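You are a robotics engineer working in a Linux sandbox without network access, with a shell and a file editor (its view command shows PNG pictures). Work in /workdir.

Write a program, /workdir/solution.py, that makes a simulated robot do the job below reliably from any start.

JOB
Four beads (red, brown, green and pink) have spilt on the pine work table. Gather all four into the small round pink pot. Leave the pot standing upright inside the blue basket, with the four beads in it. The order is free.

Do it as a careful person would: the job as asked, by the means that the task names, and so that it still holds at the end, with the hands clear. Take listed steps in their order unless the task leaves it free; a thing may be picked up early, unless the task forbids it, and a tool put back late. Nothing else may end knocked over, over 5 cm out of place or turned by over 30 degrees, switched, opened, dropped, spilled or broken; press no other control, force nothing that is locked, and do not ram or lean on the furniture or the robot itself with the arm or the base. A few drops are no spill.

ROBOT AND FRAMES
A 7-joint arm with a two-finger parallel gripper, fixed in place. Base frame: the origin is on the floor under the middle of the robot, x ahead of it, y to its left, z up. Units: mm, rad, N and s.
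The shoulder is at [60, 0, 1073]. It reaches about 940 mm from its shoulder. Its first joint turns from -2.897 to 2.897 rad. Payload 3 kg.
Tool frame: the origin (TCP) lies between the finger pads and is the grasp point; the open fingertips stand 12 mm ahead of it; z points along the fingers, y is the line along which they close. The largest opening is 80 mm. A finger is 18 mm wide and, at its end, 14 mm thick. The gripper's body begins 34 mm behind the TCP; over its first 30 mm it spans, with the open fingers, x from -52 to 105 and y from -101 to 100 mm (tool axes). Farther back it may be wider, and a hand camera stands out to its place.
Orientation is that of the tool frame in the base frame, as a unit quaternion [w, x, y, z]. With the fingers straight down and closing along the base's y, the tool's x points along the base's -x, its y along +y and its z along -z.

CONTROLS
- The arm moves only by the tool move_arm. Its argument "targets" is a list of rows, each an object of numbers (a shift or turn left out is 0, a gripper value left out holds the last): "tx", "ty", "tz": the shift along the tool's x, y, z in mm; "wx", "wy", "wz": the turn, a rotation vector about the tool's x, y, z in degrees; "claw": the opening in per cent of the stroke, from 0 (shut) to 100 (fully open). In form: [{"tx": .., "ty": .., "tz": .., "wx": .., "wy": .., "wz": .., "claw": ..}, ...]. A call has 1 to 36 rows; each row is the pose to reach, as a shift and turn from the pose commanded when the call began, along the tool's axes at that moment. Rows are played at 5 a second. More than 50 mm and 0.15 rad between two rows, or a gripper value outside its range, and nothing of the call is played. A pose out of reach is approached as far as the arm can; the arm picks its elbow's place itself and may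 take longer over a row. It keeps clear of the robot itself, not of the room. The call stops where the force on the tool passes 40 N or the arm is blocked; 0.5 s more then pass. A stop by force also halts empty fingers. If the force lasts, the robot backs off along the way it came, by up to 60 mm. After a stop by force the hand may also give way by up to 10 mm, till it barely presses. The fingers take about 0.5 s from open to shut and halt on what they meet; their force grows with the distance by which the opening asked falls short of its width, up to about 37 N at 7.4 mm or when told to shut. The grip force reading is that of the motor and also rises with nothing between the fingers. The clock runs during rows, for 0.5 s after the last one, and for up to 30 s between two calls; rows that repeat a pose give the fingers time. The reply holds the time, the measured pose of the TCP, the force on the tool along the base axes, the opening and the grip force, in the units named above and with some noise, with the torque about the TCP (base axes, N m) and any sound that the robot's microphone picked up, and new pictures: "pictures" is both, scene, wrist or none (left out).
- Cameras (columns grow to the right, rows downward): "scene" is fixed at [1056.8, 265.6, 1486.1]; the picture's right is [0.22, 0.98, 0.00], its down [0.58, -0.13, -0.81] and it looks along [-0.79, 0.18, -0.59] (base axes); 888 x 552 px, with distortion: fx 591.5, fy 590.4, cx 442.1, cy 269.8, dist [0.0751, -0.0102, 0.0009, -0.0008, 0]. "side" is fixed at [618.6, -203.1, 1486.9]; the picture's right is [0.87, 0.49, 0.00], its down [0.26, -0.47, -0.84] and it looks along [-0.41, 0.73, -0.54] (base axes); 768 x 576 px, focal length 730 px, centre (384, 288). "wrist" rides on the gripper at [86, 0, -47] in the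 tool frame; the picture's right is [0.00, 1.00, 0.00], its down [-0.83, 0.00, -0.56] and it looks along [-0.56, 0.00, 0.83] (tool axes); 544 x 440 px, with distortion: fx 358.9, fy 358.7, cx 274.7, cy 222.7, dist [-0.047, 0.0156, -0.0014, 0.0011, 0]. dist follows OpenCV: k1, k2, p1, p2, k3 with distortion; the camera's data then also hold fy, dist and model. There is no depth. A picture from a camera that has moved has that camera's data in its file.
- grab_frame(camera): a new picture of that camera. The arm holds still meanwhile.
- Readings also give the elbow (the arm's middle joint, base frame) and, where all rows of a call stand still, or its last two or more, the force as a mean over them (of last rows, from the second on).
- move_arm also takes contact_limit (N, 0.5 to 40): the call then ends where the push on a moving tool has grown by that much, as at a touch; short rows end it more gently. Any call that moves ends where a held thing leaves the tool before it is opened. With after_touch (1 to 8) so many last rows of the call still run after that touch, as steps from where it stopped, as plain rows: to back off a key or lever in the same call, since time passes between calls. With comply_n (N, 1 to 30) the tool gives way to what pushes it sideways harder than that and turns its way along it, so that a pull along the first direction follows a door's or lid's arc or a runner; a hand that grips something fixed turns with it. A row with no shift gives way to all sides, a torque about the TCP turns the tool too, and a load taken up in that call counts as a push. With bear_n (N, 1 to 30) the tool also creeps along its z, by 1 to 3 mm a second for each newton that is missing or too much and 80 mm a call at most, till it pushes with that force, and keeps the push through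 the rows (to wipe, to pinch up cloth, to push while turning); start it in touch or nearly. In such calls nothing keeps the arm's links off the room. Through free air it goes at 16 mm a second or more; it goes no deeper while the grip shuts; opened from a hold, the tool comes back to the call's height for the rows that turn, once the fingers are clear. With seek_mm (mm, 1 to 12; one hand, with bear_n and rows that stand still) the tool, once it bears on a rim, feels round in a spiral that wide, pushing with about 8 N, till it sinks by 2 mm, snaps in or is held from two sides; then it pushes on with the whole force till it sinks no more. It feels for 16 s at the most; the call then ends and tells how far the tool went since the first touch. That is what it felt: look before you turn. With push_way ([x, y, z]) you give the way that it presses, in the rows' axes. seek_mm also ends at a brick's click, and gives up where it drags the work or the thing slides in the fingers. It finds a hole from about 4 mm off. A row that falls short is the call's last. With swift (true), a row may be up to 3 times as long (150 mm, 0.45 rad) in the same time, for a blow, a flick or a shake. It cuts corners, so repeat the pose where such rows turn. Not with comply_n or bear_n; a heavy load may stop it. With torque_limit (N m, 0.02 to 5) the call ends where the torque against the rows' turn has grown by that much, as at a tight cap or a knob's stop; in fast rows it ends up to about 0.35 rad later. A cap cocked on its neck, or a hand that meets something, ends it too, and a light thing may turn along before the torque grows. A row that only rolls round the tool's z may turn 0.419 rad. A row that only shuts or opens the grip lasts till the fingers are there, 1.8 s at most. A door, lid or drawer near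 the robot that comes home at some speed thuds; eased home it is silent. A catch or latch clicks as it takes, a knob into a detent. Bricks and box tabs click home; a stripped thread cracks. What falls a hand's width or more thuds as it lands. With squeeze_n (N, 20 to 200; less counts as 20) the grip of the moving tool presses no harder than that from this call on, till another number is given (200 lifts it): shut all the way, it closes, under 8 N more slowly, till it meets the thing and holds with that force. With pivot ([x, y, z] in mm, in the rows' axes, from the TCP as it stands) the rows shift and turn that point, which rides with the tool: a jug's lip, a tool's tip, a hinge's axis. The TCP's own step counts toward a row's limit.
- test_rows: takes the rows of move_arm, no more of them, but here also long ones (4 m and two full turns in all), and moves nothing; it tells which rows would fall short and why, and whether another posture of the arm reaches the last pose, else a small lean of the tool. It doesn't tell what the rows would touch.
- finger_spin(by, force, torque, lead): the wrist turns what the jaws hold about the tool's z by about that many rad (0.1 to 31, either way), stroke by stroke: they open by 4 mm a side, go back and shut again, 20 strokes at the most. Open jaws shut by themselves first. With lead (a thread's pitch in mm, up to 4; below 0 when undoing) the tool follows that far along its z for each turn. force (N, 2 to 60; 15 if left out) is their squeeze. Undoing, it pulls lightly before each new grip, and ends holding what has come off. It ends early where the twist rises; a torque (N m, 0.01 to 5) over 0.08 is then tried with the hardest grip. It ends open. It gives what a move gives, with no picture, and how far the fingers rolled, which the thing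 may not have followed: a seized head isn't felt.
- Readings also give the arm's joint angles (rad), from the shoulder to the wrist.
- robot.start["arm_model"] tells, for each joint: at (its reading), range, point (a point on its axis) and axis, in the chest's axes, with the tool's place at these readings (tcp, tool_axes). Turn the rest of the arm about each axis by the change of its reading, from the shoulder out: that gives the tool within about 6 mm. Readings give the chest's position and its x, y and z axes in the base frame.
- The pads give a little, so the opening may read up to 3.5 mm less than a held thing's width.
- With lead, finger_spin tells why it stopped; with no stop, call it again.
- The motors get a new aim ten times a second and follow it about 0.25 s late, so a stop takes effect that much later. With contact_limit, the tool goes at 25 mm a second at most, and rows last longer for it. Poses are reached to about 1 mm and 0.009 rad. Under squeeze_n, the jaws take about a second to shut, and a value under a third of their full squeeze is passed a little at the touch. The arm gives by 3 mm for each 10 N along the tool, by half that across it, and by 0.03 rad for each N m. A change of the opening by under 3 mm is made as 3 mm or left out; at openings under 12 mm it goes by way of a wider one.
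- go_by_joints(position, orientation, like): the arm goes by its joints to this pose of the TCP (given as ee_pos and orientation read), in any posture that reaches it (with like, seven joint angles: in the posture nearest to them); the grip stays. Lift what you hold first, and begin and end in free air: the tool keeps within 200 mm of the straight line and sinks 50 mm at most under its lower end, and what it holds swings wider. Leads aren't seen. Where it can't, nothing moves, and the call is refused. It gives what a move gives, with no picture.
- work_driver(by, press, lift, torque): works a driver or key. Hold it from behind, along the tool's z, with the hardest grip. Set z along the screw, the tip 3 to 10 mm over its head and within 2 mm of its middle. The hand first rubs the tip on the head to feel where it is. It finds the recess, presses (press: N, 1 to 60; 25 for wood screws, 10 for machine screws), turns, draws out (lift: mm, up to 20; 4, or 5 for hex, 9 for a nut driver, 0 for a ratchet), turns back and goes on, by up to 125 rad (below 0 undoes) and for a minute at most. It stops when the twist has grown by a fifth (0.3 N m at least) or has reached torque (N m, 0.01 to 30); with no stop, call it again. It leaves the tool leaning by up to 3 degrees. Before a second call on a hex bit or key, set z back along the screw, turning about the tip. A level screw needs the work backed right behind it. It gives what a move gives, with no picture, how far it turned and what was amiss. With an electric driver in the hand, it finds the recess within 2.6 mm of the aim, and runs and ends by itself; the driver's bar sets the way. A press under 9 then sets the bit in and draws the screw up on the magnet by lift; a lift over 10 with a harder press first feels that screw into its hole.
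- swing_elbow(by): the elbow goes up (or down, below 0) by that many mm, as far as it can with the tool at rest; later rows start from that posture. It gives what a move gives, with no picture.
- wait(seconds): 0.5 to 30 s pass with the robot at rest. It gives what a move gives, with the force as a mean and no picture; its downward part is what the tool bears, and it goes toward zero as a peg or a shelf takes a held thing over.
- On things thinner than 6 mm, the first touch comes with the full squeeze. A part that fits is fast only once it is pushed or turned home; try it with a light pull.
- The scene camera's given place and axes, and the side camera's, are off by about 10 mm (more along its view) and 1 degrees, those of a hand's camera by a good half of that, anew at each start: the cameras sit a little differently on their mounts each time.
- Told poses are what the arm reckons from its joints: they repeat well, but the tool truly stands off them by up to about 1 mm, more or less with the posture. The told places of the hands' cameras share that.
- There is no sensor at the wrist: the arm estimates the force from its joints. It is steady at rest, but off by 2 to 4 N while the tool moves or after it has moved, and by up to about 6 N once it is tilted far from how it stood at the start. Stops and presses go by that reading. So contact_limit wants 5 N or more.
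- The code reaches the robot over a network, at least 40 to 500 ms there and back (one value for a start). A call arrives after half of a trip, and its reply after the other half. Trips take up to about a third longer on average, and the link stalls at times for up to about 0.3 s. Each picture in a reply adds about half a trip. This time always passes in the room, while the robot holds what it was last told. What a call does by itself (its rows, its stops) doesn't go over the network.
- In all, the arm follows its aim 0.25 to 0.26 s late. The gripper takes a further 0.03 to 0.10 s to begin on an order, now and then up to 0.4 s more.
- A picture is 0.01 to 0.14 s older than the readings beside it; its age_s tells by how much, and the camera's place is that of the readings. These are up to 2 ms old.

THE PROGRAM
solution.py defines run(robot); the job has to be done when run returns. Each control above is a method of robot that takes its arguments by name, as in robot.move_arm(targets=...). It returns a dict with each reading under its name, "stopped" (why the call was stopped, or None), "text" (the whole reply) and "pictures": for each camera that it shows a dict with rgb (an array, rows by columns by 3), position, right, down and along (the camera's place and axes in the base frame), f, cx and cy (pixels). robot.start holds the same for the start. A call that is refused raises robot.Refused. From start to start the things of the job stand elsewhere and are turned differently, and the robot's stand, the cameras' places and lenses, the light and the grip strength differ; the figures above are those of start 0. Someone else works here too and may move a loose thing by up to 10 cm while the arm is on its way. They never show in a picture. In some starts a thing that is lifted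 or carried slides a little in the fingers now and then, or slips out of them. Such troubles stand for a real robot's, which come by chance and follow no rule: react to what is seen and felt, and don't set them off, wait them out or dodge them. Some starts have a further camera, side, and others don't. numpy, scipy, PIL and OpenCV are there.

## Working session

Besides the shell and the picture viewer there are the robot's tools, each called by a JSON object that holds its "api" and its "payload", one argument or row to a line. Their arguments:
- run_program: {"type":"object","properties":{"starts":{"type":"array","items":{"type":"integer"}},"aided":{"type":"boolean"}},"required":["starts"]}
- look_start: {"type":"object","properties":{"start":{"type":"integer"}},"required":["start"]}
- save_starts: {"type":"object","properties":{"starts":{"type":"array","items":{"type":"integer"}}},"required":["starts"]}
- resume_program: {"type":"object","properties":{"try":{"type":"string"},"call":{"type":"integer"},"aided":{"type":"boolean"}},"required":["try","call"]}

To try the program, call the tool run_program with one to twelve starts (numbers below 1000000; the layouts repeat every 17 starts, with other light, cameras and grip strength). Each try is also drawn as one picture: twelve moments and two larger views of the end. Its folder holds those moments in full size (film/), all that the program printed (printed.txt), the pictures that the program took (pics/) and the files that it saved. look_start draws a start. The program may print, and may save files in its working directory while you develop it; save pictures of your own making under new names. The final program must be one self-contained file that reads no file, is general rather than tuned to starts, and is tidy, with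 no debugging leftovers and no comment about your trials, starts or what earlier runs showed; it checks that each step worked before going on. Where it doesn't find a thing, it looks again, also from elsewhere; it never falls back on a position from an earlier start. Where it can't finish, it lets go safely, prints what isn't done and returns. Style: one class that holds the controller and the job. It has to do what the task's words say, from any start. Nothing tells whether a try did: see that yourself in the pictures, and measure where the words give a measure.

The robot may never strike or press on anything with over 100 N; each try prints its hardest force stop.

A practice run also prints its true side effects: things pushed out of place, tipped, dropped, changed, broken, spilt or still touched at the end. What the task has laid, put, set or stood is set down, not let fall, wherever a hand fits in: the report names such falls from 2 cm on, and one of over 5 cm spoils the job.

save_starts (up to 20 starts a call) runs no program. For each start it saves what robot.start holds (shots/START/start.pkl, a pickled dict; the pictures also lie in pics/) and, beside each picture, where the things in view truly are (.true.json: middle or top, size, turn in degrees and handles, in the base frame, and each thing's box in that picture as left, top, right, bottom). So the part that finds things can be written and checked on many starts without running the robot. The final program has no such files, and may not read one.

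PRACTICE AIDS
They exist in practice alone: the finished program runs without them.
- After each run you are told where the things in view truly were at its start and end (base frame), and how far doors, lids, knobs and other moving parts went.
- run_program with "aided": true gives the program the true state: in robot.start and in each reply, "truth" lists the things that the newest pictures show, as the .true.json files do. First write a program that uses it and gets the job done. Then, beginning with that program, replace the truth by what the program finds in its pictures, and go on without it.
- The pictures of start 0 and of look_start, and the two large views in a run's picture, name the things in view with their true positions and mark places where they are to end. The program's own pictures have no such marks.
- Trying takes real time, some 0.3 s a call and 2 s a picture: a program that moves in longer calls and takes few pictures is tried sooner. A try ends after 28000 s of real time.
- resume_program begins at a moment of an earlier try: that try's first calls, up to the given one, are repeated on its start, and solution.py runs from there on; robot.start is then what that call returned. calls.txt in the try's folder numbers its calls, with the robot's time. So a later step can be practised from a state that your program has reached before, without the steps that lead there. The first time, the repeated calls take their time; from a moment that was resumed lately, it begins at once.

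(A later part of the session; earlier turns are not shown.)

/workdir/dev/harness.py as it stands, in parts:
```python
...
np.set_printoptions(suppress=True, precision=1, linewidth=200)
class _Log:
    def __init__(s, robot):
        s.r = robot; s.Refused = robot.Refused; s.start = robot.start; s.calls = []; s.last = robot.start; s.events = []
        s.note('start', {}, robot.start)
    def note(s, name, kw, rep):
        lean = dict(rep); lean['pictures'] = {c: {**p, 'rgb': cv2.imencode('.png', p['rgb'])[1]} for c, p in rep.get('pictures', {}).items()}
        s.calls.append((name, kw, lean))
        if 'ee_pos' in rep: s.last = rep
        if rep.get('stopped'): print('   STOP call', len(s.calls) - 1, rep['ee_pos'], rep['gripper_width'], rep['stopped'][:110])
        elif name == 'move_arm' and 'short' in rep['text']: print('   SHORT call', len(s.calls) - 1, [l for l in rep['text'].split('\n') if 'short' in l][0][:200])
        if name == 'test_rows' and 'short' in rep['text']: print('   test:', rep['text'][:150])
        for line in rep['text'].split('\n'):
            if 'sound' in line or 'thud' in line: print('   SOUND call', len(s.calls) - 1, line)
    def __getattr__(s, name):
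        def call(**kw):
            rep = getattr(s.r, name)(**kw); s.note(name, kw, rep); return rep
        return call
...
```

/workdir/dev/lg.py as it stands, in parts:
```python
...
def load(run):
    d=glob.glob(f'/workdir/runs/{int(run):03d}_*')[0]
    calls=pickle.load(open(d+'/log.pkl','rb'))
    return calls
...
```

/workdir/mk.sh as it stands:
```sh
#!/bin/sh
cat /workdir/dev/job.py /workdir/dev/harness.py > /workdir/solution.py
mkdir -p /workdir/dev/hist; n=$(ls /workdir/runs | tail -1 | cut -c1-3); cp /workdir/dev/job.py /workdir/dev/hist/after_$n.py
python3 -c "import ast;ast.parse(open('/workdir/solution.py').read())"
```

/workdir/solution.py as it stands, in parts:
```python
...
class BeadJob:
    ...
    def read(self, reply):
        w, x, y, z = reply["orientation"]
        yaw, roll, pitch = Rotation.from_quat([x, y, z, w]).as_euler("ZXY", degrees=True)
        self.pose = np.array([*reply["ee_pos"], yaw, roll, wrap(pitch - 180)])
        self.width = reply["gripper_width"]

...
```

```bash
cd /workdir; sed -i "s|d=glob.glob(f'/workdir/runs/{int(run):03d}_\*')\[0\]|a,_,b=str(run).partition('_'); d=glob.glob(f'/workdir/runs/{int(a):03d}_start{b or \"*\"}')[0]|" dev/lg.py && python3 dev/lg.py 7_50 104 146
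```

```text
104 grab_frame taken
105 test_rows every row is in reach
106 move_arm 3 {} 237.8 [397.2 466.6 900.1] [140.9  -0.2  30.1] w 14.0 gf 0.2 F [0.3 1.6 1.8] 
107 move_arm 13 {} 241.2 [391.5 466.4 872.7] [-164.6    2.8   24.6] w 14.0 gf 0.0 F [-0.7  2.4  0.7] 
108 move_arm 12 {} 244.4 [388.9 466.1 838.5] [-120.1    5.1   19.8] w 14.0 gf 0.1 F [0.3 0.9 2. ] 
109 grab_frame taken
110 move_arm 11 {'contact_limit': 8} 248.2 [388.  466.4 794.3] [-119.9    5.    20.1] w 14.0 gf 0.0 F [0.5 0.9 2. ] 
111 move_arm 6 {'contact_limit': 8} 250.2 [389.5 465.8 789.2] [-119.9    5.    20.1] w 14.0 gf 0.1 F [0.2 1.  0.3] 
112 move_arm 3 {} 251.8 [389.5 465.8 789.1] [-119.9    4.9   20.1] w 3.2 gf 30.7 F [0.3 0.9 0.3] 
113 test_rows every row is in reach
114 move_arm 15 {} 256.5 [331.  575.9 911.4] [-141.7    5.1   20.2] w 3.2 gf 30.8 F [ 1.8 -0.4  0.7] 
115 move_arm 15 {} 260.5 [245.4 677.9 916.9] [-163.6    4.7   19.9] w 3.0 gf 30.6 F [ 0.3 -1.  -1.2] 
116 grab_frame taken
117 grab_frame taken
118 move_arm 13 {'contact_limit': 8} 265.2 [244.9 678.2 858.8] [-163.6    4.7   19.9] w 3.0 gf 31.3 F [ 0.7 -0.6  1.9] 
119 move_arm 12 {'contact_limit': 8} 268.4 [246.  677.1 806.9] [-163.8    5.4   20.3] w 3.0 gf 31.1 F [-1.4  0.2  2.9] 
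120 move_arm 14 {'contact_limit': 8} 272.1 [244.6 677.9 794.3] [-163.8    5.    19.8] w 3.0 gf 31.0 F [0.3 0.2 6.6] 
121 move_arm 3 {} 273.9 [244.6 677.9 794.4] [-163.8    4.9   19.7] w 14.0 gf 0.1 F [0.5 0.9 1.4] 
122 move_arm 12 {} 277.2 [243.7 677.2 913.4] [-163.8    4.9   19.7] w 14.0 gf 0.0 F [0.4 0.1 0.9] 
123 move_arm 9 {} 279.8 [220.7 630.6 899.1] [-166.7   -0.5   30.2] w 14.0 gf 0.0 F [-0.6  0.5  2.4] 
124 grab_frame taken
125 move_arm 19 {} 285.3 [252.5 648.6 928. ] [120.8  -0.1  22.2] w 14.0 gf 0.0 F [1.  1.  2.7] 
126 grab_frame taken
127 move_arm 9 {} 288.8 [258.  676.3 899.3] [131.    0.1  30.1] w 14.0 gf 0.1 F [0.2 0.4 2.1] 
128 grab_frame taken
129 move_arm 8 {} 292.0 [ 265.9  669.6 1029.2] [131.1   0.   30.2] w 14.0 gf 0.0 F [-0.4  1.3  2.5] 
130 grab_frame taken
131 move_arm 20 {} 297.5 [ 364.7  245.  1048.7] [84.2  0.2 14.7] w 14.0 gf 0.1 F [ 0.4  2.6 -0.2] 
132 grab_frame taken
133 move_arm 15 {} 302.0 [578.5 517.  898.5] [132.    0.   30.1] w 14.0 gf 0.0 F [0.7 0.  2.5] 
134 grab_frame taken
135 test_rows every row is in reach
136 move_arm 3 {} 305.0 [578.6 517.  898.6] [132.    0.   30.1] w 30.0 gf 0.1 F [0.7 0.  2.6] 
137 move_arm 12 {} 308.2 [600.8 491.5 815. ] [135.2   0.2   0.2] w 30.0 gf 0.0 F [0.9 1.7 2.5] 
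138 grab_frame taken
139 move_arm 10 {'contact_limit': 8} 311.7 [600.  491.4 776.6] [135.2  -0.2  -0.1] w 30.0 gf 0.0 F [1.6 0.1 3.3] 
140 move_arm 5 {'contact_limit': 8} 313.6 [600.1 491.9 773.2] [134.8   0.1   0. ] w 30.0 gf 0.1 F [0.5 1.1 1.1] 
141 move_arm 3 {} 315.2 [600.1 492.  773.5] [134.8  -0.    0.1] w 17.5 gf 31.3 F [0.5 1.2 1.5] 
142 test_rows every row is in reach
143 move_arm 18 {} 321.7 [442.6 591.2 899.2] [141.9  -0.    5.7] w 17.5 gf 30.9 F [1.6 0.  2.2] 
144 move_arm 18 {} 322.9 [413.2 604.2 886. ] [143.6   0.2   6.5] w 0.0 gf 23.9 F [1.  0.6 2. ] stopped in row 3: the held thing left the tool; the commande
145 move_arm 3 {} 324.5 [412.9 604.3 886. ] [143.4   0.2   6.3] w 14.0 gf 0.1 F [ 2.9 -0.4  2.6] 
146 move_arm 3 {} 325.9 [412.9 604.3 908.7] [143.5   0.1   6.4] w 14.0 gf 0.0 F [0.7 0.3 0.3] 
```

View /workdir/pics/sheet.png

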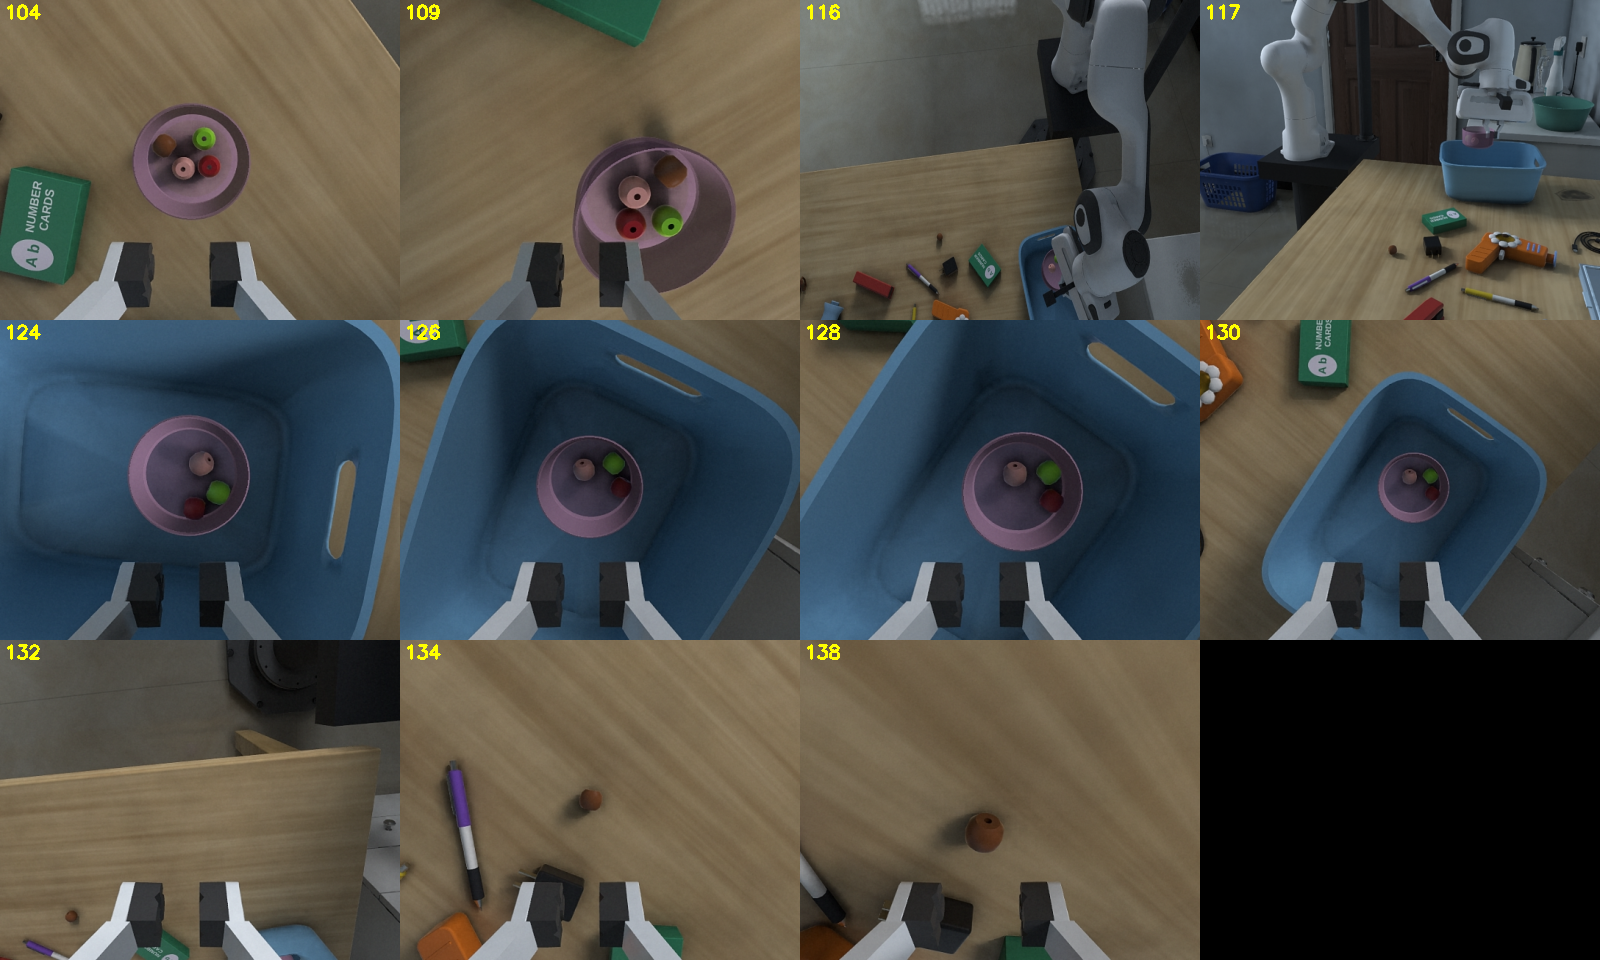

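View /workdir/runs/007_start50/film.png

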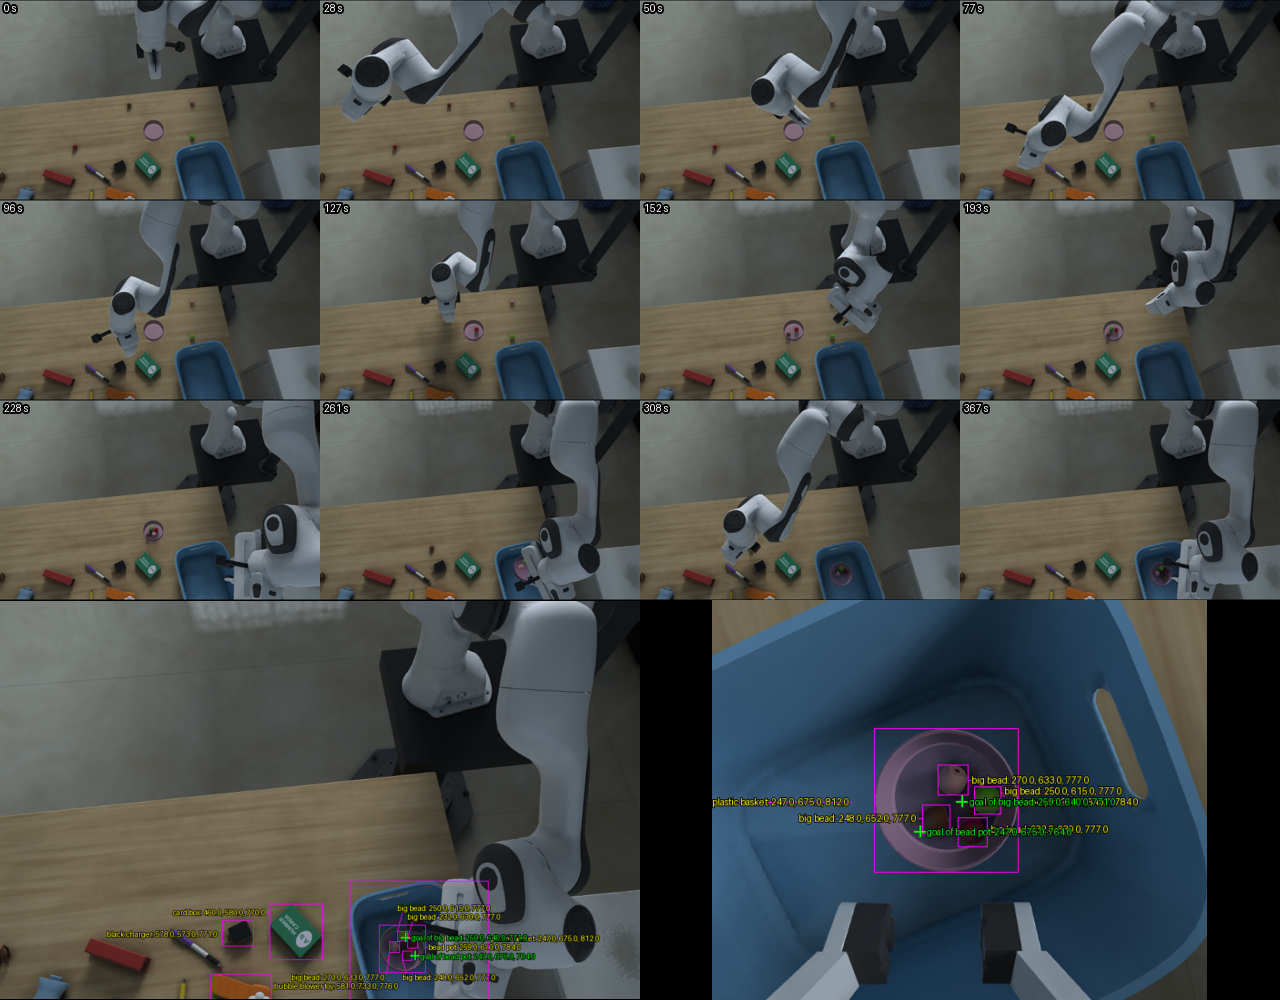

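```bash
cd /workdir && cat > dev/exp_head.py <<'EOF'
import numpy as np, cv2
from scipy.spatial.transform import Rotation as Rot
np.set_printoptions(suppress=True,precision=1,linewidth=200)
class X:
    def __init__(s,robot): s.r=robot; s.last=robot.start
    def R(s):
        q=s.last['orientation']; return Rot.from_quat([q[1],q[2],q[3],q[0]]).as_matrix()
    def show(s,tag):
        r=s.last
        print(tag,r['time'],r['ee_pos'],'w',r['gripper_width'],'gf',r['gripper_force'],'F',r['force'],[l for l in r['text'].split('\n') if 'heard' in l],r['stopped'])
        for t in r.get('truth',[]):
            if 'bead' in t['name']: print('      ',t['name'],np.array(t['middle'])-r['ee_pos'],{k:v for k,v in t.items() if k not in('name','middle','box','size')})
    def move(s,tag,d,n,pic='wrist',**kw):
        v=np.array(d,float)@s.R()
        rows=[dict(tx=float(v[0]*k/n),ty=float(v[1]*k/n),tz=float(v[2]*k/n)) for k in range(1,n+1)]
        s.last=s.r.move_arm(targets=rows,pictures=pic,**kw); s.show(tag)
    def claw(s,tag,mm,n=3,pic='wrist',**kw):
        s.last=s.r.move_arm(targets=[{'claw':mm/0.8}]*n,pictures=pic,**kw); s.show(tag)
EOF
cat dev/exp_head.py - > solution.py <<'EOF'
def run(robot):
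    x=X(robot)
    x.move('still',(0,0,0),1)
    x.claw('shut',0)
    x.move('still',(0,0,0),5)
    x.move('up14',(0,0,14),1)
    x.move('up50',(-10,20,50),3)
    x.move('up50',(-10,20,50),3)
    x.move('side',(-40,70,0),5)
    x.move('still',(0,0,0),10)
EOF
```

```text
(no output)
```

{"api": "resume_program", "payload": {
  "try": "007_start50",
  "call": 111,
  "aided": true
}}

```text
start 50: the program crashed; ended at 251 s after 1 calls; force stops 0; side effects: none; picture: runs/008_start50/film.png
truly, at the start (base frame, mm): big bead middle [751.0, 469.0, 768.0], turned -155.0 degrees; bead pot middle [422.0, 442.0, 780.0], turned -48.0 degrees; big bead middle [518.0, 306.0, 768.0], turned 8.0 degrees; big bead middle [262.0, 481.0, 768.0], turned 8.0 degrees; big bead middle [235.0, 323.0, 768.0], turned -144.0 degrees; blue basket top [247.0, 675.0, 764.0], turned 7.0 degrees; card box middle [460.0, 580.0, 770.0], turned -52.0 degrees; black charger middle [578.0, 573.0, 771.0], turned -70.0 degrees
truly, at the end (base frame, mm): big bead middle [410.0, 436.0, 772.0], turned -126.0 degrees; bead pot middle [423.0, 444.0, 780.0], turned -48.0 degrees; big bead middle [447.0, 454.0, 773.0], turned 106.0 degrees; big bead middle [431.0, 425.0, 772.0], turned 22.0 degrees; big bead middle [422.0, 454.0, 772.0], turned -125.0 degrees; blue basket top [247.0, 675.0, 764.0], turned 7.0 degrees; card box middle [460.0, 580.0, 770.0], turned -52.0 degrees; black charger middle [578.0, 573.0, 771.0], turned -70.0 degrees; plastic basket middle [247.0, 675.0, 812.0], turned 7.0 degrees; ballpoint pen middle [659.0, 588.0, 764.0], turned -40.0 degrees; bubble blower toy middle [581.0, 733.0, 776.0], turned 80.0 degrees; orange toy trigger middle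 [575.0, 713.0, 775.0], slid to -0.0 (shut 0.0, open 5.0); ballpoint pen middle [691.0, 710.0, 764.0], turned -97.0 degrees; large cable plug middle [497.0, 867.0, 763.0], turned -5.0 degrees; stapler middle [805.0, 585.0, 772.0], turned -25.0 degrees; red stapler arm middle [808.0, 583.0, 792.0], turned to -0.0 degrees (shut 0.0, open 6.0)
truly, parts that move: orange toy trigger slides from 0 (shut) to 5 (open) mm: -0 at the start, -0 to -0 on the way, -0 at the end; red stapler arm turns from 0 (shut) to 6 (open) degrees: -0 at the start, -0 to -0 on the way, -0 at the end; grey remote swing button slides from 0 (shut) to 2 (open) mm: -0 at the start, -0 to -0 on the way, -0 at the end; grey remote timer button slides from 0 (shut) to 2 (open) mm: -0 at the start, -0 to -0 on the way, -0 at the end
still 251.2 [389.4, 465.9, 789.1] w 14.0 gf 0.0 F [0.3, 0.9, 0.2] [] None
Traceback (most recent call last):
  File "solution.py", line 21, in run
    x.move('still',(0,0,0),1)
    ~~~~~~^^^^^^^^^^^^^^^^^^^
  File "solution.py", line 16, in move
    s.last=s.r.move_arm(targets=rows,pictures=pic,**kw); s.show(tag)
                                                         ~~~~~~^^^^^
  File "solution.py", line 12, in show
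    if 'bead' in t['name']: print('      ',t['name'],np.array(t['middle'])-r['ee_pos'],{k:v for k,v in t.items() if k not in('name','middle','box','size')})
                                                              ~^^^^^^^^^^
KeyError: 'middle'
```

```bash
cd /workdir && python3 -c "
import json;print(json.load(open('shots/16/pics/000_scene.true.json'))['things'][:3])"; python3 - <<'EOF'
for f in ('/workdir/dev/exp_head.py','/workdir/solution.py'):
    s=open(f).read()
    s=s.replace("print('      ',t['name'],np.array(t['middle'])-r['ee_pos'],{k:v for k,v in t.items() if k not in('name','middle','box','size')})","print('      ',t['name'],[np.array(v)-r['ee_pos'] for k,v in t.items() if isinstance(v,list) and len(v)==3 and k!='size'])")
    open(f,'w').write(s)
EOF
```

```text
[{'name': 'big bead', 'centre': [751.0, 469.0, 768.0], 'size': [19.0, 19.0, 16.0], 'yaw': -155.0, 'tilt': 0, 'foot_top_z': [760.0, 776.0], 'box': [257, 477, 270, 490]}, {'name': 'bead pot', 'centre': [422.0, 442.0, 780.0], 'size': [86.0, 84.0, 40.0], 'yaw': -48.0, 'tilt': 0, 'foot_top_z': [760.0, 800.0], 'box': [415, 328, 469, 384]}, {'name': 'big bead', 'centre': [518.0, 306.0, 768.0], 'size': [19.0, 19.0, 16.0], 'yaw': 8.0, 'tilt': 0, 'foot_top_z': [760.0, 776.0], 'box': [346, 316, 358, 329]}]
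```

{"api": "resume_program", "payload": {
  "try": "007_start50",
  "call": 111,
  "aided": true
}}

```text
start 50: the program ran to its end; ended at 264 s after 8 calls; force stops 0; side effects: bead pot is still touched; picture: runs/009_start50/film.png
truly, at the start (base frame, mm): big bead middle [751.0, 469.0, 768.0], turned -155.0 degrees; bead pot middle [422.0, 442.0, 780.0], turned -48.0 degrees; big bead middle [518.0, 306.0, 768.0], turned 8.0 degrees; big bead middle [262.0, 481.0, 768.0], turned 8.0 degrees; big bead middle [235.0, 323.0, 768.0], turned -144.0 degrees; blue basket top [247.0, 675.0, 764.0], turned 7.0 degrees; card box middle [460.0, 580.0, 770.0], turned -52.0 degrees; black charger middle [578.0, 573.0, 771.0], turned -70.0 degrees
truly, at the end (base frame, mm): big bead middle [350.0, 549.0, 886.0], turned -131.0 degrees; bead pot middle [365.0, 558.0, 893.0], turned -42.0 degrees; big bead middle [391.0, 552.0, 886.0], turned 40.0 degrees; big bead middle [369.0, 537.0, 885.0], turned 149.0 degrees; big bead middle [372.0, 557.0, 887.0], turned -149.0 degrees; blue basket top [247.0, 675.0, 764.0], turned 7.0 degrees; plastic basket middle [247.0, 675.0, 812.0], turned 7.0 degrees; card box middle [460.0, 580.0, 770.0], turned -52.0 degrees; black charger middle [578.0, 573.0, 771.0], turned -70.0 degrees; bubble blower toy middle [581.0, 733.0, 776.0], turned 80.0 degrees; orange toy trigger middle [575.0, 713.0, 775.0], slid to -0.0 (shut 0.0, open 5.0); ballpoint pen middle [659.0, 588.0, 764.0], turned -40.0 degrees; large cable plug middle [497.0, 867.0, 763.0], turned -5.0 degrees; charging cable middle [458.0, 917.0, 762.0]; small cable plug middle [457.0, 924.0, 763.0], turned 50.0 degrees; ballpoint pen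 middle [691.0, 710.0, 764.0], turned -97.0 degrees
truly, parts that move: orange toy trigger slides from 0 (shut) to 5 (open) mm: -0 at the start, -0 to -0 on the way, -0 at the end; red stapler arm turns from 0 (shut) to 6 (open) degrees: -0 at the start, -0 to -0 on the way, -0 at the end
still 251.2 [389.4, 465.9, 789.1] w 14.0 gf 0.0 F [0.3, 0.9, 0.2] [] None
       big bead [array([ 20.6, -29.9, -17.1])]
       bead pot [array([ 33.6, -21.9,  -9.1])]
       big bead [array([ 57.6, -11.9, -16.1])]
       big bead [array([ 41.6, -40.9, -17.1])]
       big bead [array([ 32.6, -11.9, -17.1])]
shut 253.0 [389.4, 465.9, 789.0] w 3.2 gf 30.6 F [0.2, 0.9, 0.3] [] None
       big bead [array([ 21.6, -28.9, -16. ])]
       bead pot [array([ 35.6, -18.9,  -8. ])]
       big bead [array([ 56.6, -10.9, -15. ])]
       big bead [array([ 42.6, -36.9, -16. ])]
       big bead [array([ 32.6, -10.9, -16. ])]
still 255.0 [389.4, 465.9, 789.0] w 3.2 gf 31.2 F [0.1, 0.9, 0.3] [] None
       big bead [array([ 21.6, -28.9, -16. ])]
       bead pot [array([ 35.6, -18.9,  -8. ])]
       big bead [array([ 56.6, -10.9, -15. ])]
       big bead [array([ 42.6, -36.9, -16. ])]
       big bead [array([ 32.6, -10.9, -16. ])]
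up14 256.2 [389.4, 465.8, 802.5] w 3.2 gf 31.0 F [0.7, 1.6, -0.5] [] None
       big bead [array([ 21.6, -28.8, -16.5])]
       bead pot [array([ 35.6, -18.8,  -8.5])]
       big bead [array([ 56.6, -10.8, -15.5])]
       big bead [array([ 42.6, -36.8, -15.5])]
       big bead [array([ 32.6, -10.8, -16.5])]
up50 257.8 [379.1, 486.1, 852.9] w 3.2 gf 31.1 F [0.5, 0.3, -1.1] [] None
       big bead [array([ 22.9, -28.1, -16.9])]
       bead pot [array([ 35.9, -19.1,  -8.9])]
       big bead [array([ 60.9, -24.1, -16.9])]
       big bead [array([ 39.9, -40.1, -16.9])]
       big bead [array([ 42.9, -19.1, -15.9])]
up50 259.3 [369.1, 506.1, 902.6] w 3.2 gf 31.5 F [0.5, 0.1, 0.1] [] None
       big bead [array([ 20.9, -27.1, -16.6])]
       bead pot [array([ 35.9, -19.1,  -8.6])]
       big bead [array([ 60.9, -24.1, -16.6])]
       big bead [array([ 39.9, -40.1, -17.6])]
       big bead [array([ 41.9, -19.1, -15.6])]
side 261.2 [328.9, 576.4, 903.5] w 3.2 gf 31.1 F [1.0, -1.4, 0.9] [] None
       big bead [array([ 21.1, -27.4, -16.5])]
       bead pot [array([ 36.1, -19.4,  -9.5])]
       big bead [array([ 61.1, -24.4, -16.5])]
       big bead [array([ 40.1, -40.4, -17.5])]
       big bead [array([ 43.1, -19.4, -15.5])]
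still 264.2 [329.6, 576.5, 902.6] w 3.0 gf 31.2 F [0.7, -1.0, 1.6] [] None
       big bead [array([ 20.4, -27.5, -16.6])]
       bead pot [array([ 35.4, -18.5,  -9.6])]
       big bead [array([ 61.4, -24.5, -16.6])]
       big bead [array([ 39.4, -39.5, -17.6])]
       big bead [array([ 42.4, -19.5, -15.6])]
```

```bash
cd /workdir && sed -i "s/if isinstance(v,list) and len(v)==3 and k!='size'\])/if isinstance(v,list) and len(v)==3 and k!='size'][0],t.get('yaw'),t.get('tilt'),end=';')\n        print()/" dev/exp_head.py && cat dev/exp_head.py - > solution.py <<'EOF'
def run(robot):
    x=X(robot)
    x.claw('shut',0)
    for k in range(14):
        x.move('up',(0,0,8),4)
    x.move('side',(-40,70,0),5)
    x.move('side',(40,-70,0),4)
    x.move('side',(-40,70,0),3)
    x.move('still',(0,0,0),10)
EOF
```

```text
(no output)
```

{"api": "resume_program", "payload": {
  "try": "007_start50",
  "call": 111,
  "aided": true
}}

```text
start 50: the program ran to its end; ended at 285 s after 19 calls; force stops 0; side effects: bead pot is still touched; picture: runs/010_start50/film.png
truly, at the start (base frame, mm): big bead middle [751.0, 469.0, 768.0], turned -155.0 degrees; bead pot middle [422.0, 442.0, 780.0], turned -48.0 degrees; big bead middle [518.0, 306.0, 768.0], turned 8.0 degrees; big bead middle [262.0, 481.0, 768.0], turned 8.0 degrees; big bead middle [235.0, 323.0, 768.0], turned -144.0 degrees; blue basket top [247.0, 675.0, 764.0], turned 7.0 degrees; card box middle [460.0, 580.0, 770.0], turned -52.0 degrees; black charger middle [578.0, 573.0, 771.0], turned -70.0 degrees
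truly, at the end (base frame, mm): big bead middle [371.0, 507.0, 885.0], turned -121.0 degrees; bead pot middle [385.0, 517.0, 893.0], turned -43.0 degrees; big bead middle [406.0, 524.0, 886.0], turned 104.0 degrees; big bead middle [392.0, 498.0, 885.0], turned 30.0 degrees; big bead middle [382.0, 525.0, 885.0], turned -130.0 degrees; blue basket top [247.0, 675.0, 764.0], turned 7.0 degrees; card box middle [460.0, 580.0, 770.0], turned -52.0 degrees; plastic basket middle [247.0, 675.0, 812.0], turned 7.0 degrees; black charger middle [578.0, 573.0, 771.0], turned -70.0 degrees; bubble blower toy middle [581.0, 733.0, 776.0], turned 80.0 degrees; orange toy trigger middle [575.0, 713.0, 775.0], slid to -0.0 (shut 0.0, open 5.0); ballpoint pen middle [659.0, 588.0, 764.0], turned -40.0 degrees; large cable plug middle [497.0, 867.0, 763.0], turned -5.0 degrees; ballpoint pen middle [691.0, 710.0, 764.0], turned -97.0 degrees; charging cable middle [458.0, 917.0, 762.0]; small cable plug middle [457.0, 924.0, 763.0], turned 50.0 degrees
truly, parts that move: orange toy trigger slides from 0 (shut) to 5 (open) mm: -0 at the start, -0 to -0 on the way, -0 at the end; red stapler arm turns from 0 (shut) to 6 (open) degrees: -0 at the start, -0 to -0 on the way, -0 at the end
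      big bead [ 56.5 -11.5 -15.5] 104.0 89;       big bead [ 42.5 -37.5 -15.5] 30.0 1;       big bead [ 32.5 -11.5 -16.5] -130.0 1;
up 271.3 [388.6, 465.3, 876.8] w 3.2 gf 30.9 F [0.7, 1.4, -1.6] [] None
       big bead [ 21.4 -28.3 -15.8] -121.0 1;       bead pot [ 35.4 -19.3  -7.8] -43.0 1;       big bead [ 56.4 -11.3 -14.8] 104.0 89;       big bead [ 42.4 -37.3 -15.8] 30.0 1;       big bead [ 32.4 -11.3 -16.8] -130.0 1;
up 273.1 [388.9, 466.0, 884.9] w 3.2 gf 31.1 F [1.9, 1.7, -0.9] [] None
       big bead [ 21.1 -29.  -15.9] -121.0 1;       bead pot [ 36.1 -19.   -7.9] -43.0 1;       big bead [ 57.1 -12.  -14.9] 104.0 89;       big bead [ 42.1 -37.  -15.9] 30.0 1;       big bead [ 33.1 -11.  -15.9] -130.0 1;
up 274.8 [388.9, 465.9, 893.4] w 3.2 gf 31.0 F [1.7, 0.6, -0.2] [] None
       big bead [ 21.1 -28.9 -16.4] -121.0 1;       bead pot [ 36.1 -18.9  -8.4] -43.0 1;       big bead [ 57.1 -11.9 -15.4] 104.0 89;       big bead [ 42.1 -37.9 -15.4] 30.0 1;       big bead [ 33.1 -10.9 -16.4] -130.0 1;
up 276.5 [389.0, 465.1, 900.7] w 3.2 gf 31.3 F [-0.7, 0.3, -0.3] [] None
       big bead [ 21.  -28.1 -16.7] -121.0 1;       bead pot [ 36.  -19.1  -8.7] -43.0 1;       big bead [ 57.  -11.1 -15.7] 104.0 89;       big bead [ 42.  -37.1 -15.7] 30.0 1;       big bead [ 33.  -11.1 -16.7] -130.0 1;
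side 278.5 [349.2, 535.2, 900.9] w 3.2 gf 30.7 F [1.0, 2.8, 0.4] [] None
       big bead [ 21.8 -28.2 -15.9] -121.0 1;       bead pot [ 35.8 -19.2  -7.9] -43.0 1;       big bead [ 56.8 -11.2 -14.9] 104.0 89;       big bead [ 42.8 -37.2 -15.9] 30.0 1;       big bead [ 32.8 -11.2 -16.9] -130.0 1;
side 280.3 [388.4, 465.4, 901.2] w 3.2 gf 30.7 F [-0.3, 2.4, 0.4] [] None
       big bead [ 21.6 -28.4 -16.2] -120.0 1;       bead pot [ 35.6 -18.4  -8.2] -43.0 1;       big bead [ 56.6 -11.4 -15.2] 104.0 89;       big bead [ 42.6 -37.4 -16.2] 30.0 1;       big bead [ 32.6 -11.4 -16.2] -130.0 1;
side 281.8 [349.1, 535.5, 901.1] w 3.2 gf 31.1 F [1.9, 0.2, 0.6] [] None
       big bead [ 21.9 -28.5 -16.1] -121.0 1;       bead pot [ 35.9 -19.5  -8.1] -43.0 1;       big bead [ 56.9 -11.5 -15.1] 104.0 89;       big bead [ 42.9 -37.5 -16.1] 30.0 1;       big bead [ 32.9 -11.5 -16.1] -130.0 1;
still 284.8 [349.4, 535.9, 901.1] w 3.2 gf 31.0 F [1.8, 0.3, 1.2] [] None
       big bead [ 21.6 -28.9 -16.1] -121.0 1;       bead pot [ 35.6 -18.9  -8.1] -43.0 1;       big bead [ 56.6 -11.9 -15.1] 104.0 89;       big bead [ 42.6 -37.9 -16.1] 30.0 1;       big bead [ 32.6 -10.9 -16.1] -130.0 1;
```

```bash
cd /workdir && cat dev/exp_head.py - > solution.py <<'EOF'
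def run(robot):
    x=X(robot)
    x.claw('shut',0)
    x.move('up14',(0,0,14),1)
    for k in range(5):
        x.move('up50',(-10,20,50),3)
        x.move('up50',(-10,20,50),3)
        x.move('down',(20,-40,-100),8)
    x.move('still',(0,0,0),10)
EOF
```

```text
(no output)
```

{"api": "resume_program", "payload": {
  "try": "007_start50",
  "call": 111,
  "aided": true
}}

```text
start 50: the program ran to its end; ended at 285 s after 18 calls; force stops 0; side effects: bead pot is still touched; picture: runs/011_start50/film.png
truly, at the start (base frame, mm): big bead middle [751.0, 469.0, 768.0], turned -155.0 degrees; bead pot middle [422.0, 442.0, 780.0], turned -48.0 degrees; big bead middle [518.0, 306.0, 768.0], turned 8.0 degrees; big bead middle [262.0, 481.0, 768.0], turned 8.0 degrees; big bead middle [235.0, 323.0, 768.0], turned -144.0 degrees; blue basket top [247.0, 675.0, 764.0], turned 7.0 degrees; card box middle [460.0, 580.0, 770.0], turned -52.0 degrees; black charger middle [578.0, 573.0, 771.0], turned -70.0 degrees
truly, at the end (base frame, mm): big bead middle [412.0, 440.0, 785.0], turned -120.0 degrees; bead pot middle [425.0, 448.0, 795.0], turned -42.0 degrees; big bead middle [447.0, 457.0, 790.0], turned 96.0 degrees; big bead middle [433.0, 431.0, 786.0], turned 31.0 degrees; big bead middle [423.0, 457.0, 788.0], turned -129.0 degrees; blue basket top [247.0, 675.0, 764.0], turned 7.0 degrees; card box middle [460.0, 580.0, 770.0], turned -52.0 degrees; black charger middle [578.0, 573.0, 771.0], turned -70.0 degrees; plastic basket middle [247.0, 675.0, 812.0], turned 7.0 degrees; ballpoint pen middle [659.0, 588.0, 764.0], turned -40.0 degrees; bubble blower toy middle [581.0, 733.0, 776.0], turned 80.0 degrees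; orange toy trigger middle [575.0, 713.0, 775.0], slid to -0.0 (shut 0.0, open 5.0); ballpoint pen middle [691.0, 710.0, 764.0], turned -97.0 degrees; large cable plug middle [497.0, 867.0, 763.0], turned -5.0 degrees; stapler middle [805.0, 585.0, 772.0], turned -25.0 degrees; red stapler arm middle [808.0, 583.0, 792.0], turned to -0.0 degrees (shut 0.0, open 6.0)
truly, parts that move: orange toy trigger slides from 0 (shut) to 5 (open) mm: -0 at the start, -0 to -0 on the way, -0 at the end; red stapler arm turns from 0 (shut) to 6 (open) degrees: -0 at the start, -0 to -0 on the way, -0 at the end
 big bead [ 56.5 -11.1 -15.5] 104.0 89;       big bead [ 42.5 -37.1 -15.5] 30.0 1;       big bead [ 32.5 -11.1 -16.5] -130.0 1;
down 270.3 [389.4, 466.2, 803.2] w 3.2 gf 30.6 F [-0.6, 0.8, 0.1] [] None
       big bead [ 21.6 -28.2 -16.2] -121.0 1;       bead pot [ 35.6 -19.2  -8.2] -43.0 1;       big bead [ 56.6 -11.2 -15.2] 104.0 89;       big bead [ 42.6 -37.2 -16.2] 30.0 1;       big bead [ 32.6 -11.2 -16.2] -130.0 1;
up50 271.8 [380.0, 485.8, 852.6] w 3.2 gf 30.9 F [-0.5, 2.3, -0.1] [] None
       big bead [ 21.  -28.8 -16.6] -121.0 1;       bead pot [ 36.  -18.8  -7.6] -43.0 1;       big bead [ 57.  -11.8 -14.6] 104.0 89;       big bead [ 42.  -36.8 -15.6] 30.0 1;       big bead [ 33.  -10.8 -16.6] -130.0 1;
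up50 273.4 [369.3, 506.3, 902.3] w 3.2 gf 31.1 F [1.8, 1.0, -0.1] [] None
       big bead [ 21.7 -28.3 -16.3] -121.0 1;       bead pot [ 35.7 -19.3  -8.3] -43.0 1;       big bead [ 56.7 -11.3 -15.3] 104.0 89;       big bead [ 42.7 -37.3 -15.3] 30.0 1;       big bead [ 32.7 -11.3 -16.3] -130.0 1;
down 276.0 [389.4, 467.0, 802.8] w 3.0 gf 31.0 F [-0.4, 1.3, 1.9] [] None
       big bead [ 22.6 -28.  -16.8] -120.0 3;       bead pot [ 35.6 -19.   -7.8] -42.0 3;       big bead [ 57.6 -11.  -13.8] 99.0 87;       big bead [ 42.6 -37.  -15.8] 31.0 3;       big bead [ 33.6 -10.  -15.8] -129.0 3;
up50 277.5 [379.6, 486.8, 852.8] w 3.0 gf 31.3 F [0.5, -0.7, -1.7] [] None
       big bead [ 22.4 -27.8 -16.8] -120.0 3;       bead pot [ 35.4 -18.8  -7.8] -43.0 3;       big bead [ 57.4 -10.8 -13.8] 99.0 87;       big bead [ 43.4 -36.8 -15.8] 31.0 3;       big bead [ 33.4  -9.8 -15.8] -130.0 3;
up50 279.1 [370.1, 506.8, 903.4] w 3.0 gf 30.7 F [0.3, 1.2, -0.3] [] None
       big bead [ 21.9 -27.8 -16.4] -120.0 3;       bead pot [ 35.9 -18.8  -7.4] -42.0 3;       big bead [ 56.9 -10.8 -13.4] 99.0 87;       big bead [ 42.9 -36.8 -16.4] 31.0 3;       big bead [ 32.9  -9.8 -15.4] -129.0 3;
down 281.6 [388.9, 466.6, 802.6] w 3.0 gf 30.7 F [0.4, 0.7, 2.2] [] None
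       big bead [ 22.1 -26.6 -17.6] -120.0 6;       bead pot [ 36.1 -18.6  -7.6] -42.0 6;       big bead [ 58.1  -9.6 -12.6] 96.0 85;       big bead [ 43.1 -35.6 -16.6] 31.0 6;       big bead [ 34.1  -9.6 -15.6] -129.0 6;
still 284.6 [389.1, 466.5, 802.8] w 3.0 gf 30.7 F [0.5, 0.6, 2.2] [] None
       big bead [ 22.9 -26.5 -17.8] -120.0 6;       bead pot [ 35.9 -18.5  -7.8] -42.0 6;       big bead [ 57.9  -9.5 -12.8] 96.0 85;       big bead [ 43.9 -35.5 -16.8] 31.0 6;       big bead [ 33.9  -9.5 -14.8] -129.0 6;
```

```bash
cd /workdir && cat > /tmp/c.py <<'EOF'
import sys,re
t=open(sys.argv[1]).read().replace(';       ',' | ').replace('big bead','').replace('bead pot','POT')
print(t)
EOF
python3 /tmp/c.py runs/011_start50/printed.txt
```

```text
shut 251.8 [389.4, 465.9, 789.0] w 3.2 gf 30.9 F [0.3, 1.0, 0.2] [] None
        [ 21.6 -27.9 -16. ] -121.0 1 | POT [ 35.6 -18.9  -8. ] -43.0 1 |  [ 56.6 -10.9 -15. ] 105.0 89 |  [ 42.6 -36.9 -16. ] 30.0 1 |  [ 32.6 -10.9 -16. ] -130.0 1;
up14 253.0 [389.2, 465.7, 802.3] w 3.2 gf 30.9 F [0.4, 0.8, 1.6] [] None
        [ 21.8 -28.7 -16.3] -121.0 1 | POT [ 35.8 -18.7  -8.3] -43.0 1 |  [ 56.8 -11.7 -15.3] 105.0 89 |  [ 42.8 -36.7 -15.3] 30.0 1 |  [ 32.8 -10.7 -16.3] -130.0 1;
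up50 254.6 [379.0, 486.6, 853.6] w 3.2 gf 30.9 F [-1.2, 0.1, -1.4] [] None
        [ 21.  -28.6 -16.6] -121.0 1 | POT [ 35.  -19.6  -8.6] -43.0 1 |  [ 57.  -11.6 -15.6] 104.0 89 |  [ 42.  -37.6 -15.6] 30.0 1 |  [ 33.  -11.6 -16.6] -130.0 1;
up50 256.1 [369.0, 506.2, 902.6] w 3.2 gf 31.0 F [1.5, 1.0, -0.6] [] None
        [ 22.  -28.2 -16.6] -121.0 1 | POT [ 36.  -19.2  -7.6] -43.0 1 |  [ 57.  -11.2 -15.6] 104.0 89 |  [ 43.  -37.2 -15.6] 30.0 1 |  [ 33.  -11.2 -16.6] -130.0 1;
down 258.7 [389.6, 466.1, 803.1] w 3.2 gf 31.0 F [-1.1, 2.5, 0.3] [] None
        [ 21.4 -28.1 -16.1] -121.0 1 | POT [ 35.4 -19.1  -8.1] -43.0 1 |  [ 56.4 -11.1 -15.1] 104.0 89 |  [ 42.4 -37.1 -16.1] 30.0 1 |  [ 32.4 -11.1 -16.1] -130.0 1;
up50 260.2 [379.1, 486.0, 852.8] w 3.2 gf 31.7 F [0.4, -1.7, -1.4] [] None
        [ 21.9 -28.  -16.8] -121.0 1 | POT [ 35.9 -19.   -8.8] -43.0 1 |  [ 56.9 -11.  -15.8] 104.0 89 |  [ 42.9 -37.  -15.8] 30.0 1 |  [ 32.9 -11.  -16.8] -130.0 1;
up50 261.9 [368.9, 506.7, 903.2] w 3.2 gf 30.8 F [0.9, 1.2, -1.0] [] None
        [ 21.1 -28.7 -16.2] -121.0 1 | POT [ 35.1 -18.7  -8.2] -43.0 1 |  [ 57.1 -11.7 -15.2] 104.0 89 |  [ 42.1 -37.7 -16.2] 30.0 1 |  [ 33.1 -11.7 -16.2] -130.0 1;
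down 264.5 [389.3, 466.0, 802.9] w 3.2 gf 31.0 F [0.7, 0.9, -0.2] [] None
        [ 21.7 -28.  -16.9] -121.0 1 | POT [ 35.7 -19.   -7.9] -43.0 1 |  [ 56.7 -11.  -15.9] 104.0 89 |  [ 42.7 -37.  -15.9] 30.0 1 |  [ 32.7 -11.  -16.9] -130.0 1;
up50 266.0 [379.1, 486.6, 852.5] w 3.2 gf 31.1 F [1.2, 0.5, 0.0] [] None
        [ 21.9 -28.6 -16.5] -121.0 1 | POT [ 35.9 -18.6  -8.5] -43.0 1 |  [ 56.9 -11.6 -15.5] 104.0 89 |  [ 42.9 -37.6 -15.5] 30.0 1 |  [ 32.9 -10.6 -16.5] -130.0 1;
up50 267.7 [369.5, 506.1, 902.5] w 3.2 gf 31.6 F [0.1, 0.5, -0.5] [] None
        [ 21.5 -28.1 -16.5] -121.0 1 | POT [ 35.5 -19.1  -8.5] -43.0 1 |  [ 56.5 -11.1 -15.5] 104.0 89 |  [ 42.5 -37.1 -15.5] 30.0 1 |  [ 32.5 -11.1 -16.5] -130.0 1;
down 270.3 [389.4, 466.2, 803.2] w 3.2 gf 30.6 F [-0.6, 0.8, 0.1] [] None
        [ 21.6 -28.2 -16.2] -121.0 1 | POT [ 35.6 -19.2  -8.2] -43.0 1 |  [ 56.6 -11.2 -15.2] 104.0 89 |  [ 42.6 -37.2 -16.2] 30.0 1 |  [ 32.6 -11.2 -16.2] -130.0 1;
up50 271.8 [380.0, 485.8, 852.6] w 3.2 gf 30.9 F [-0.5, 2.3, -0.1] [] None
        [ 21.  -28.8 -16.6] -121.0 1 | POT [ 36.  -18.8  -7.6] -43.0 1 |  [ 57.  -11.8 -14.6] 104.0 89 |  [ 42.  -36.8 -15.6] 30.0 1 |  [ 33.  -10.8 -16.6] -130.0 1;
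up50 273.4 [369.3, 506.3, 902.3] w 3.2 gf 31.1 F [1.8, 1.0, -0.1] [] None
        [ 21.7 -28.3 -16.3] -121.0 1 | POT [ 35.7 -19.3  -8.3] -43.0 1 |  [ 56.7 -11.3 -15.3] 104.0 89 |  [ 42.7 -37.3 -15.3] 30.0 1 |  [ 32.7 -11.3 -16.3] -130.0 1;
down 276.0 [389.4, 467.0, 802.8] w 3.0 gf 31.0 F [-0.4, 1.3, 1.9] [] None
        [ 22.6 -28.  -16.8] -120.0 3 | POT [ 35.6 -19.   -7.8] -42.0 3 |  [ 57.6 -11.  -13.8] 99.0 87 |  [ 42.6 -37.  -15.8] 31.0 3 |  [ 33.6 -10.  -15.8] -129.0 3;
up50 277.5 [379.6, 486.8, 852.8] w 3.0 gf 31.3 F [0.5, -0.7, -1.7] [] None
        [ 22.4 -27.8 -16.8] -120.0 3 | POT [ 35.4 -18.8  -7.8] -43.0 3 |  [ 57.4 -10.8 -13.8] 99.0 87 |  [ 43.4 -36.8 -15.8] 31.0 3 |  [ 33.4  -9.8 -15.8] -130.0 3;
up50 279.1 [370.1, 506.8, 903.4] w 3.0 gf 30.7 F [0.3, 1.2, -0.3] [] None
        [ 21.9 -27.8 -16.4] -120.0 3 | POT [ 35.9 -18.8  -7.4] -42.0 3 |  [ 56.9 -10.8 -13.4] 99.0 87 |  [ 42.9 -36.8 -16.4] 31.0 3 |  [ 32.9  -9.8 -15.4] -129.0 3;
down 281.6 [388.9, 466.6, 802.6] w 3.0 gf 30.7 F [0.4, 0.7, 2.2] [] None
        [ 22.1 -26.6 -17.6] -120.0 6 | POT [ 36.1 -18.6  -7.6] -42.0 6 |  [ 58.1  -9.6 -12.6] 96.0 85 |  [ 43.1 -35.6 -16.6] 31.0 6 |  [ 34.1  -9.6 -15.6] -129.0 6;
still 284.6 [389.1, 466.5, 802.8] w 3.0 gf 30.7 F [0.5, 0.6, 2.2] [] None
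        [ 22.9 -26.5 -17.8] -120.0 6 | POT [ 35.9 -18.5  -7.8] -42.0 6 |  [ 57.9  -9.5 -12.8] 96.0 85 |  [ 43.9 -35.5 -16.8] 31.0 6 |  [ 33.9  -9.5 -14.8] -129.0 6;
```

```bash
cd /workdir && python3 - <<'EOF'
s=open('dev/harness.py').read()
s=s.replace("class _Log:","_T = open('trace.txt', 'w'); _print = print\ndef _tp(*a): _print(*a, file=_T, flush=True)\ndef print(*a): _print(*a); _tp(*a)\nclass _Log:")
head,rest=s.split("class _Log:")
rest=rest.replace("print(","_tp(")
open('dev/harness.py','w').write(head+"class _Log:"+rest)
EOF
./mk.sh; tail -48 solution.py | head -16
```

```text
def run(robot):
    BeadJob(robot).run()


# ---- development harness (not part of the final program)
import pickle as _pk, time as _tm, traceback as _tb
np.set_printoptions(suppress=True, precision=1, linewidth=200)
_T = open('trace.txt', 'w'); _print = print
def _tp(*a): _print(*a, file=_T, flush=True)
def print(*a): _print(*a); _tp(*a)
class _Log:
    def __init__(s, robot):
        s.r = robot; s.Refused = robot.Refused; s.start = robot.start; s.calls = []; s.last = robot.start; s.events = []
        s.note('start', {}, robot.start)
    def note(s, name, kw, rep):
```

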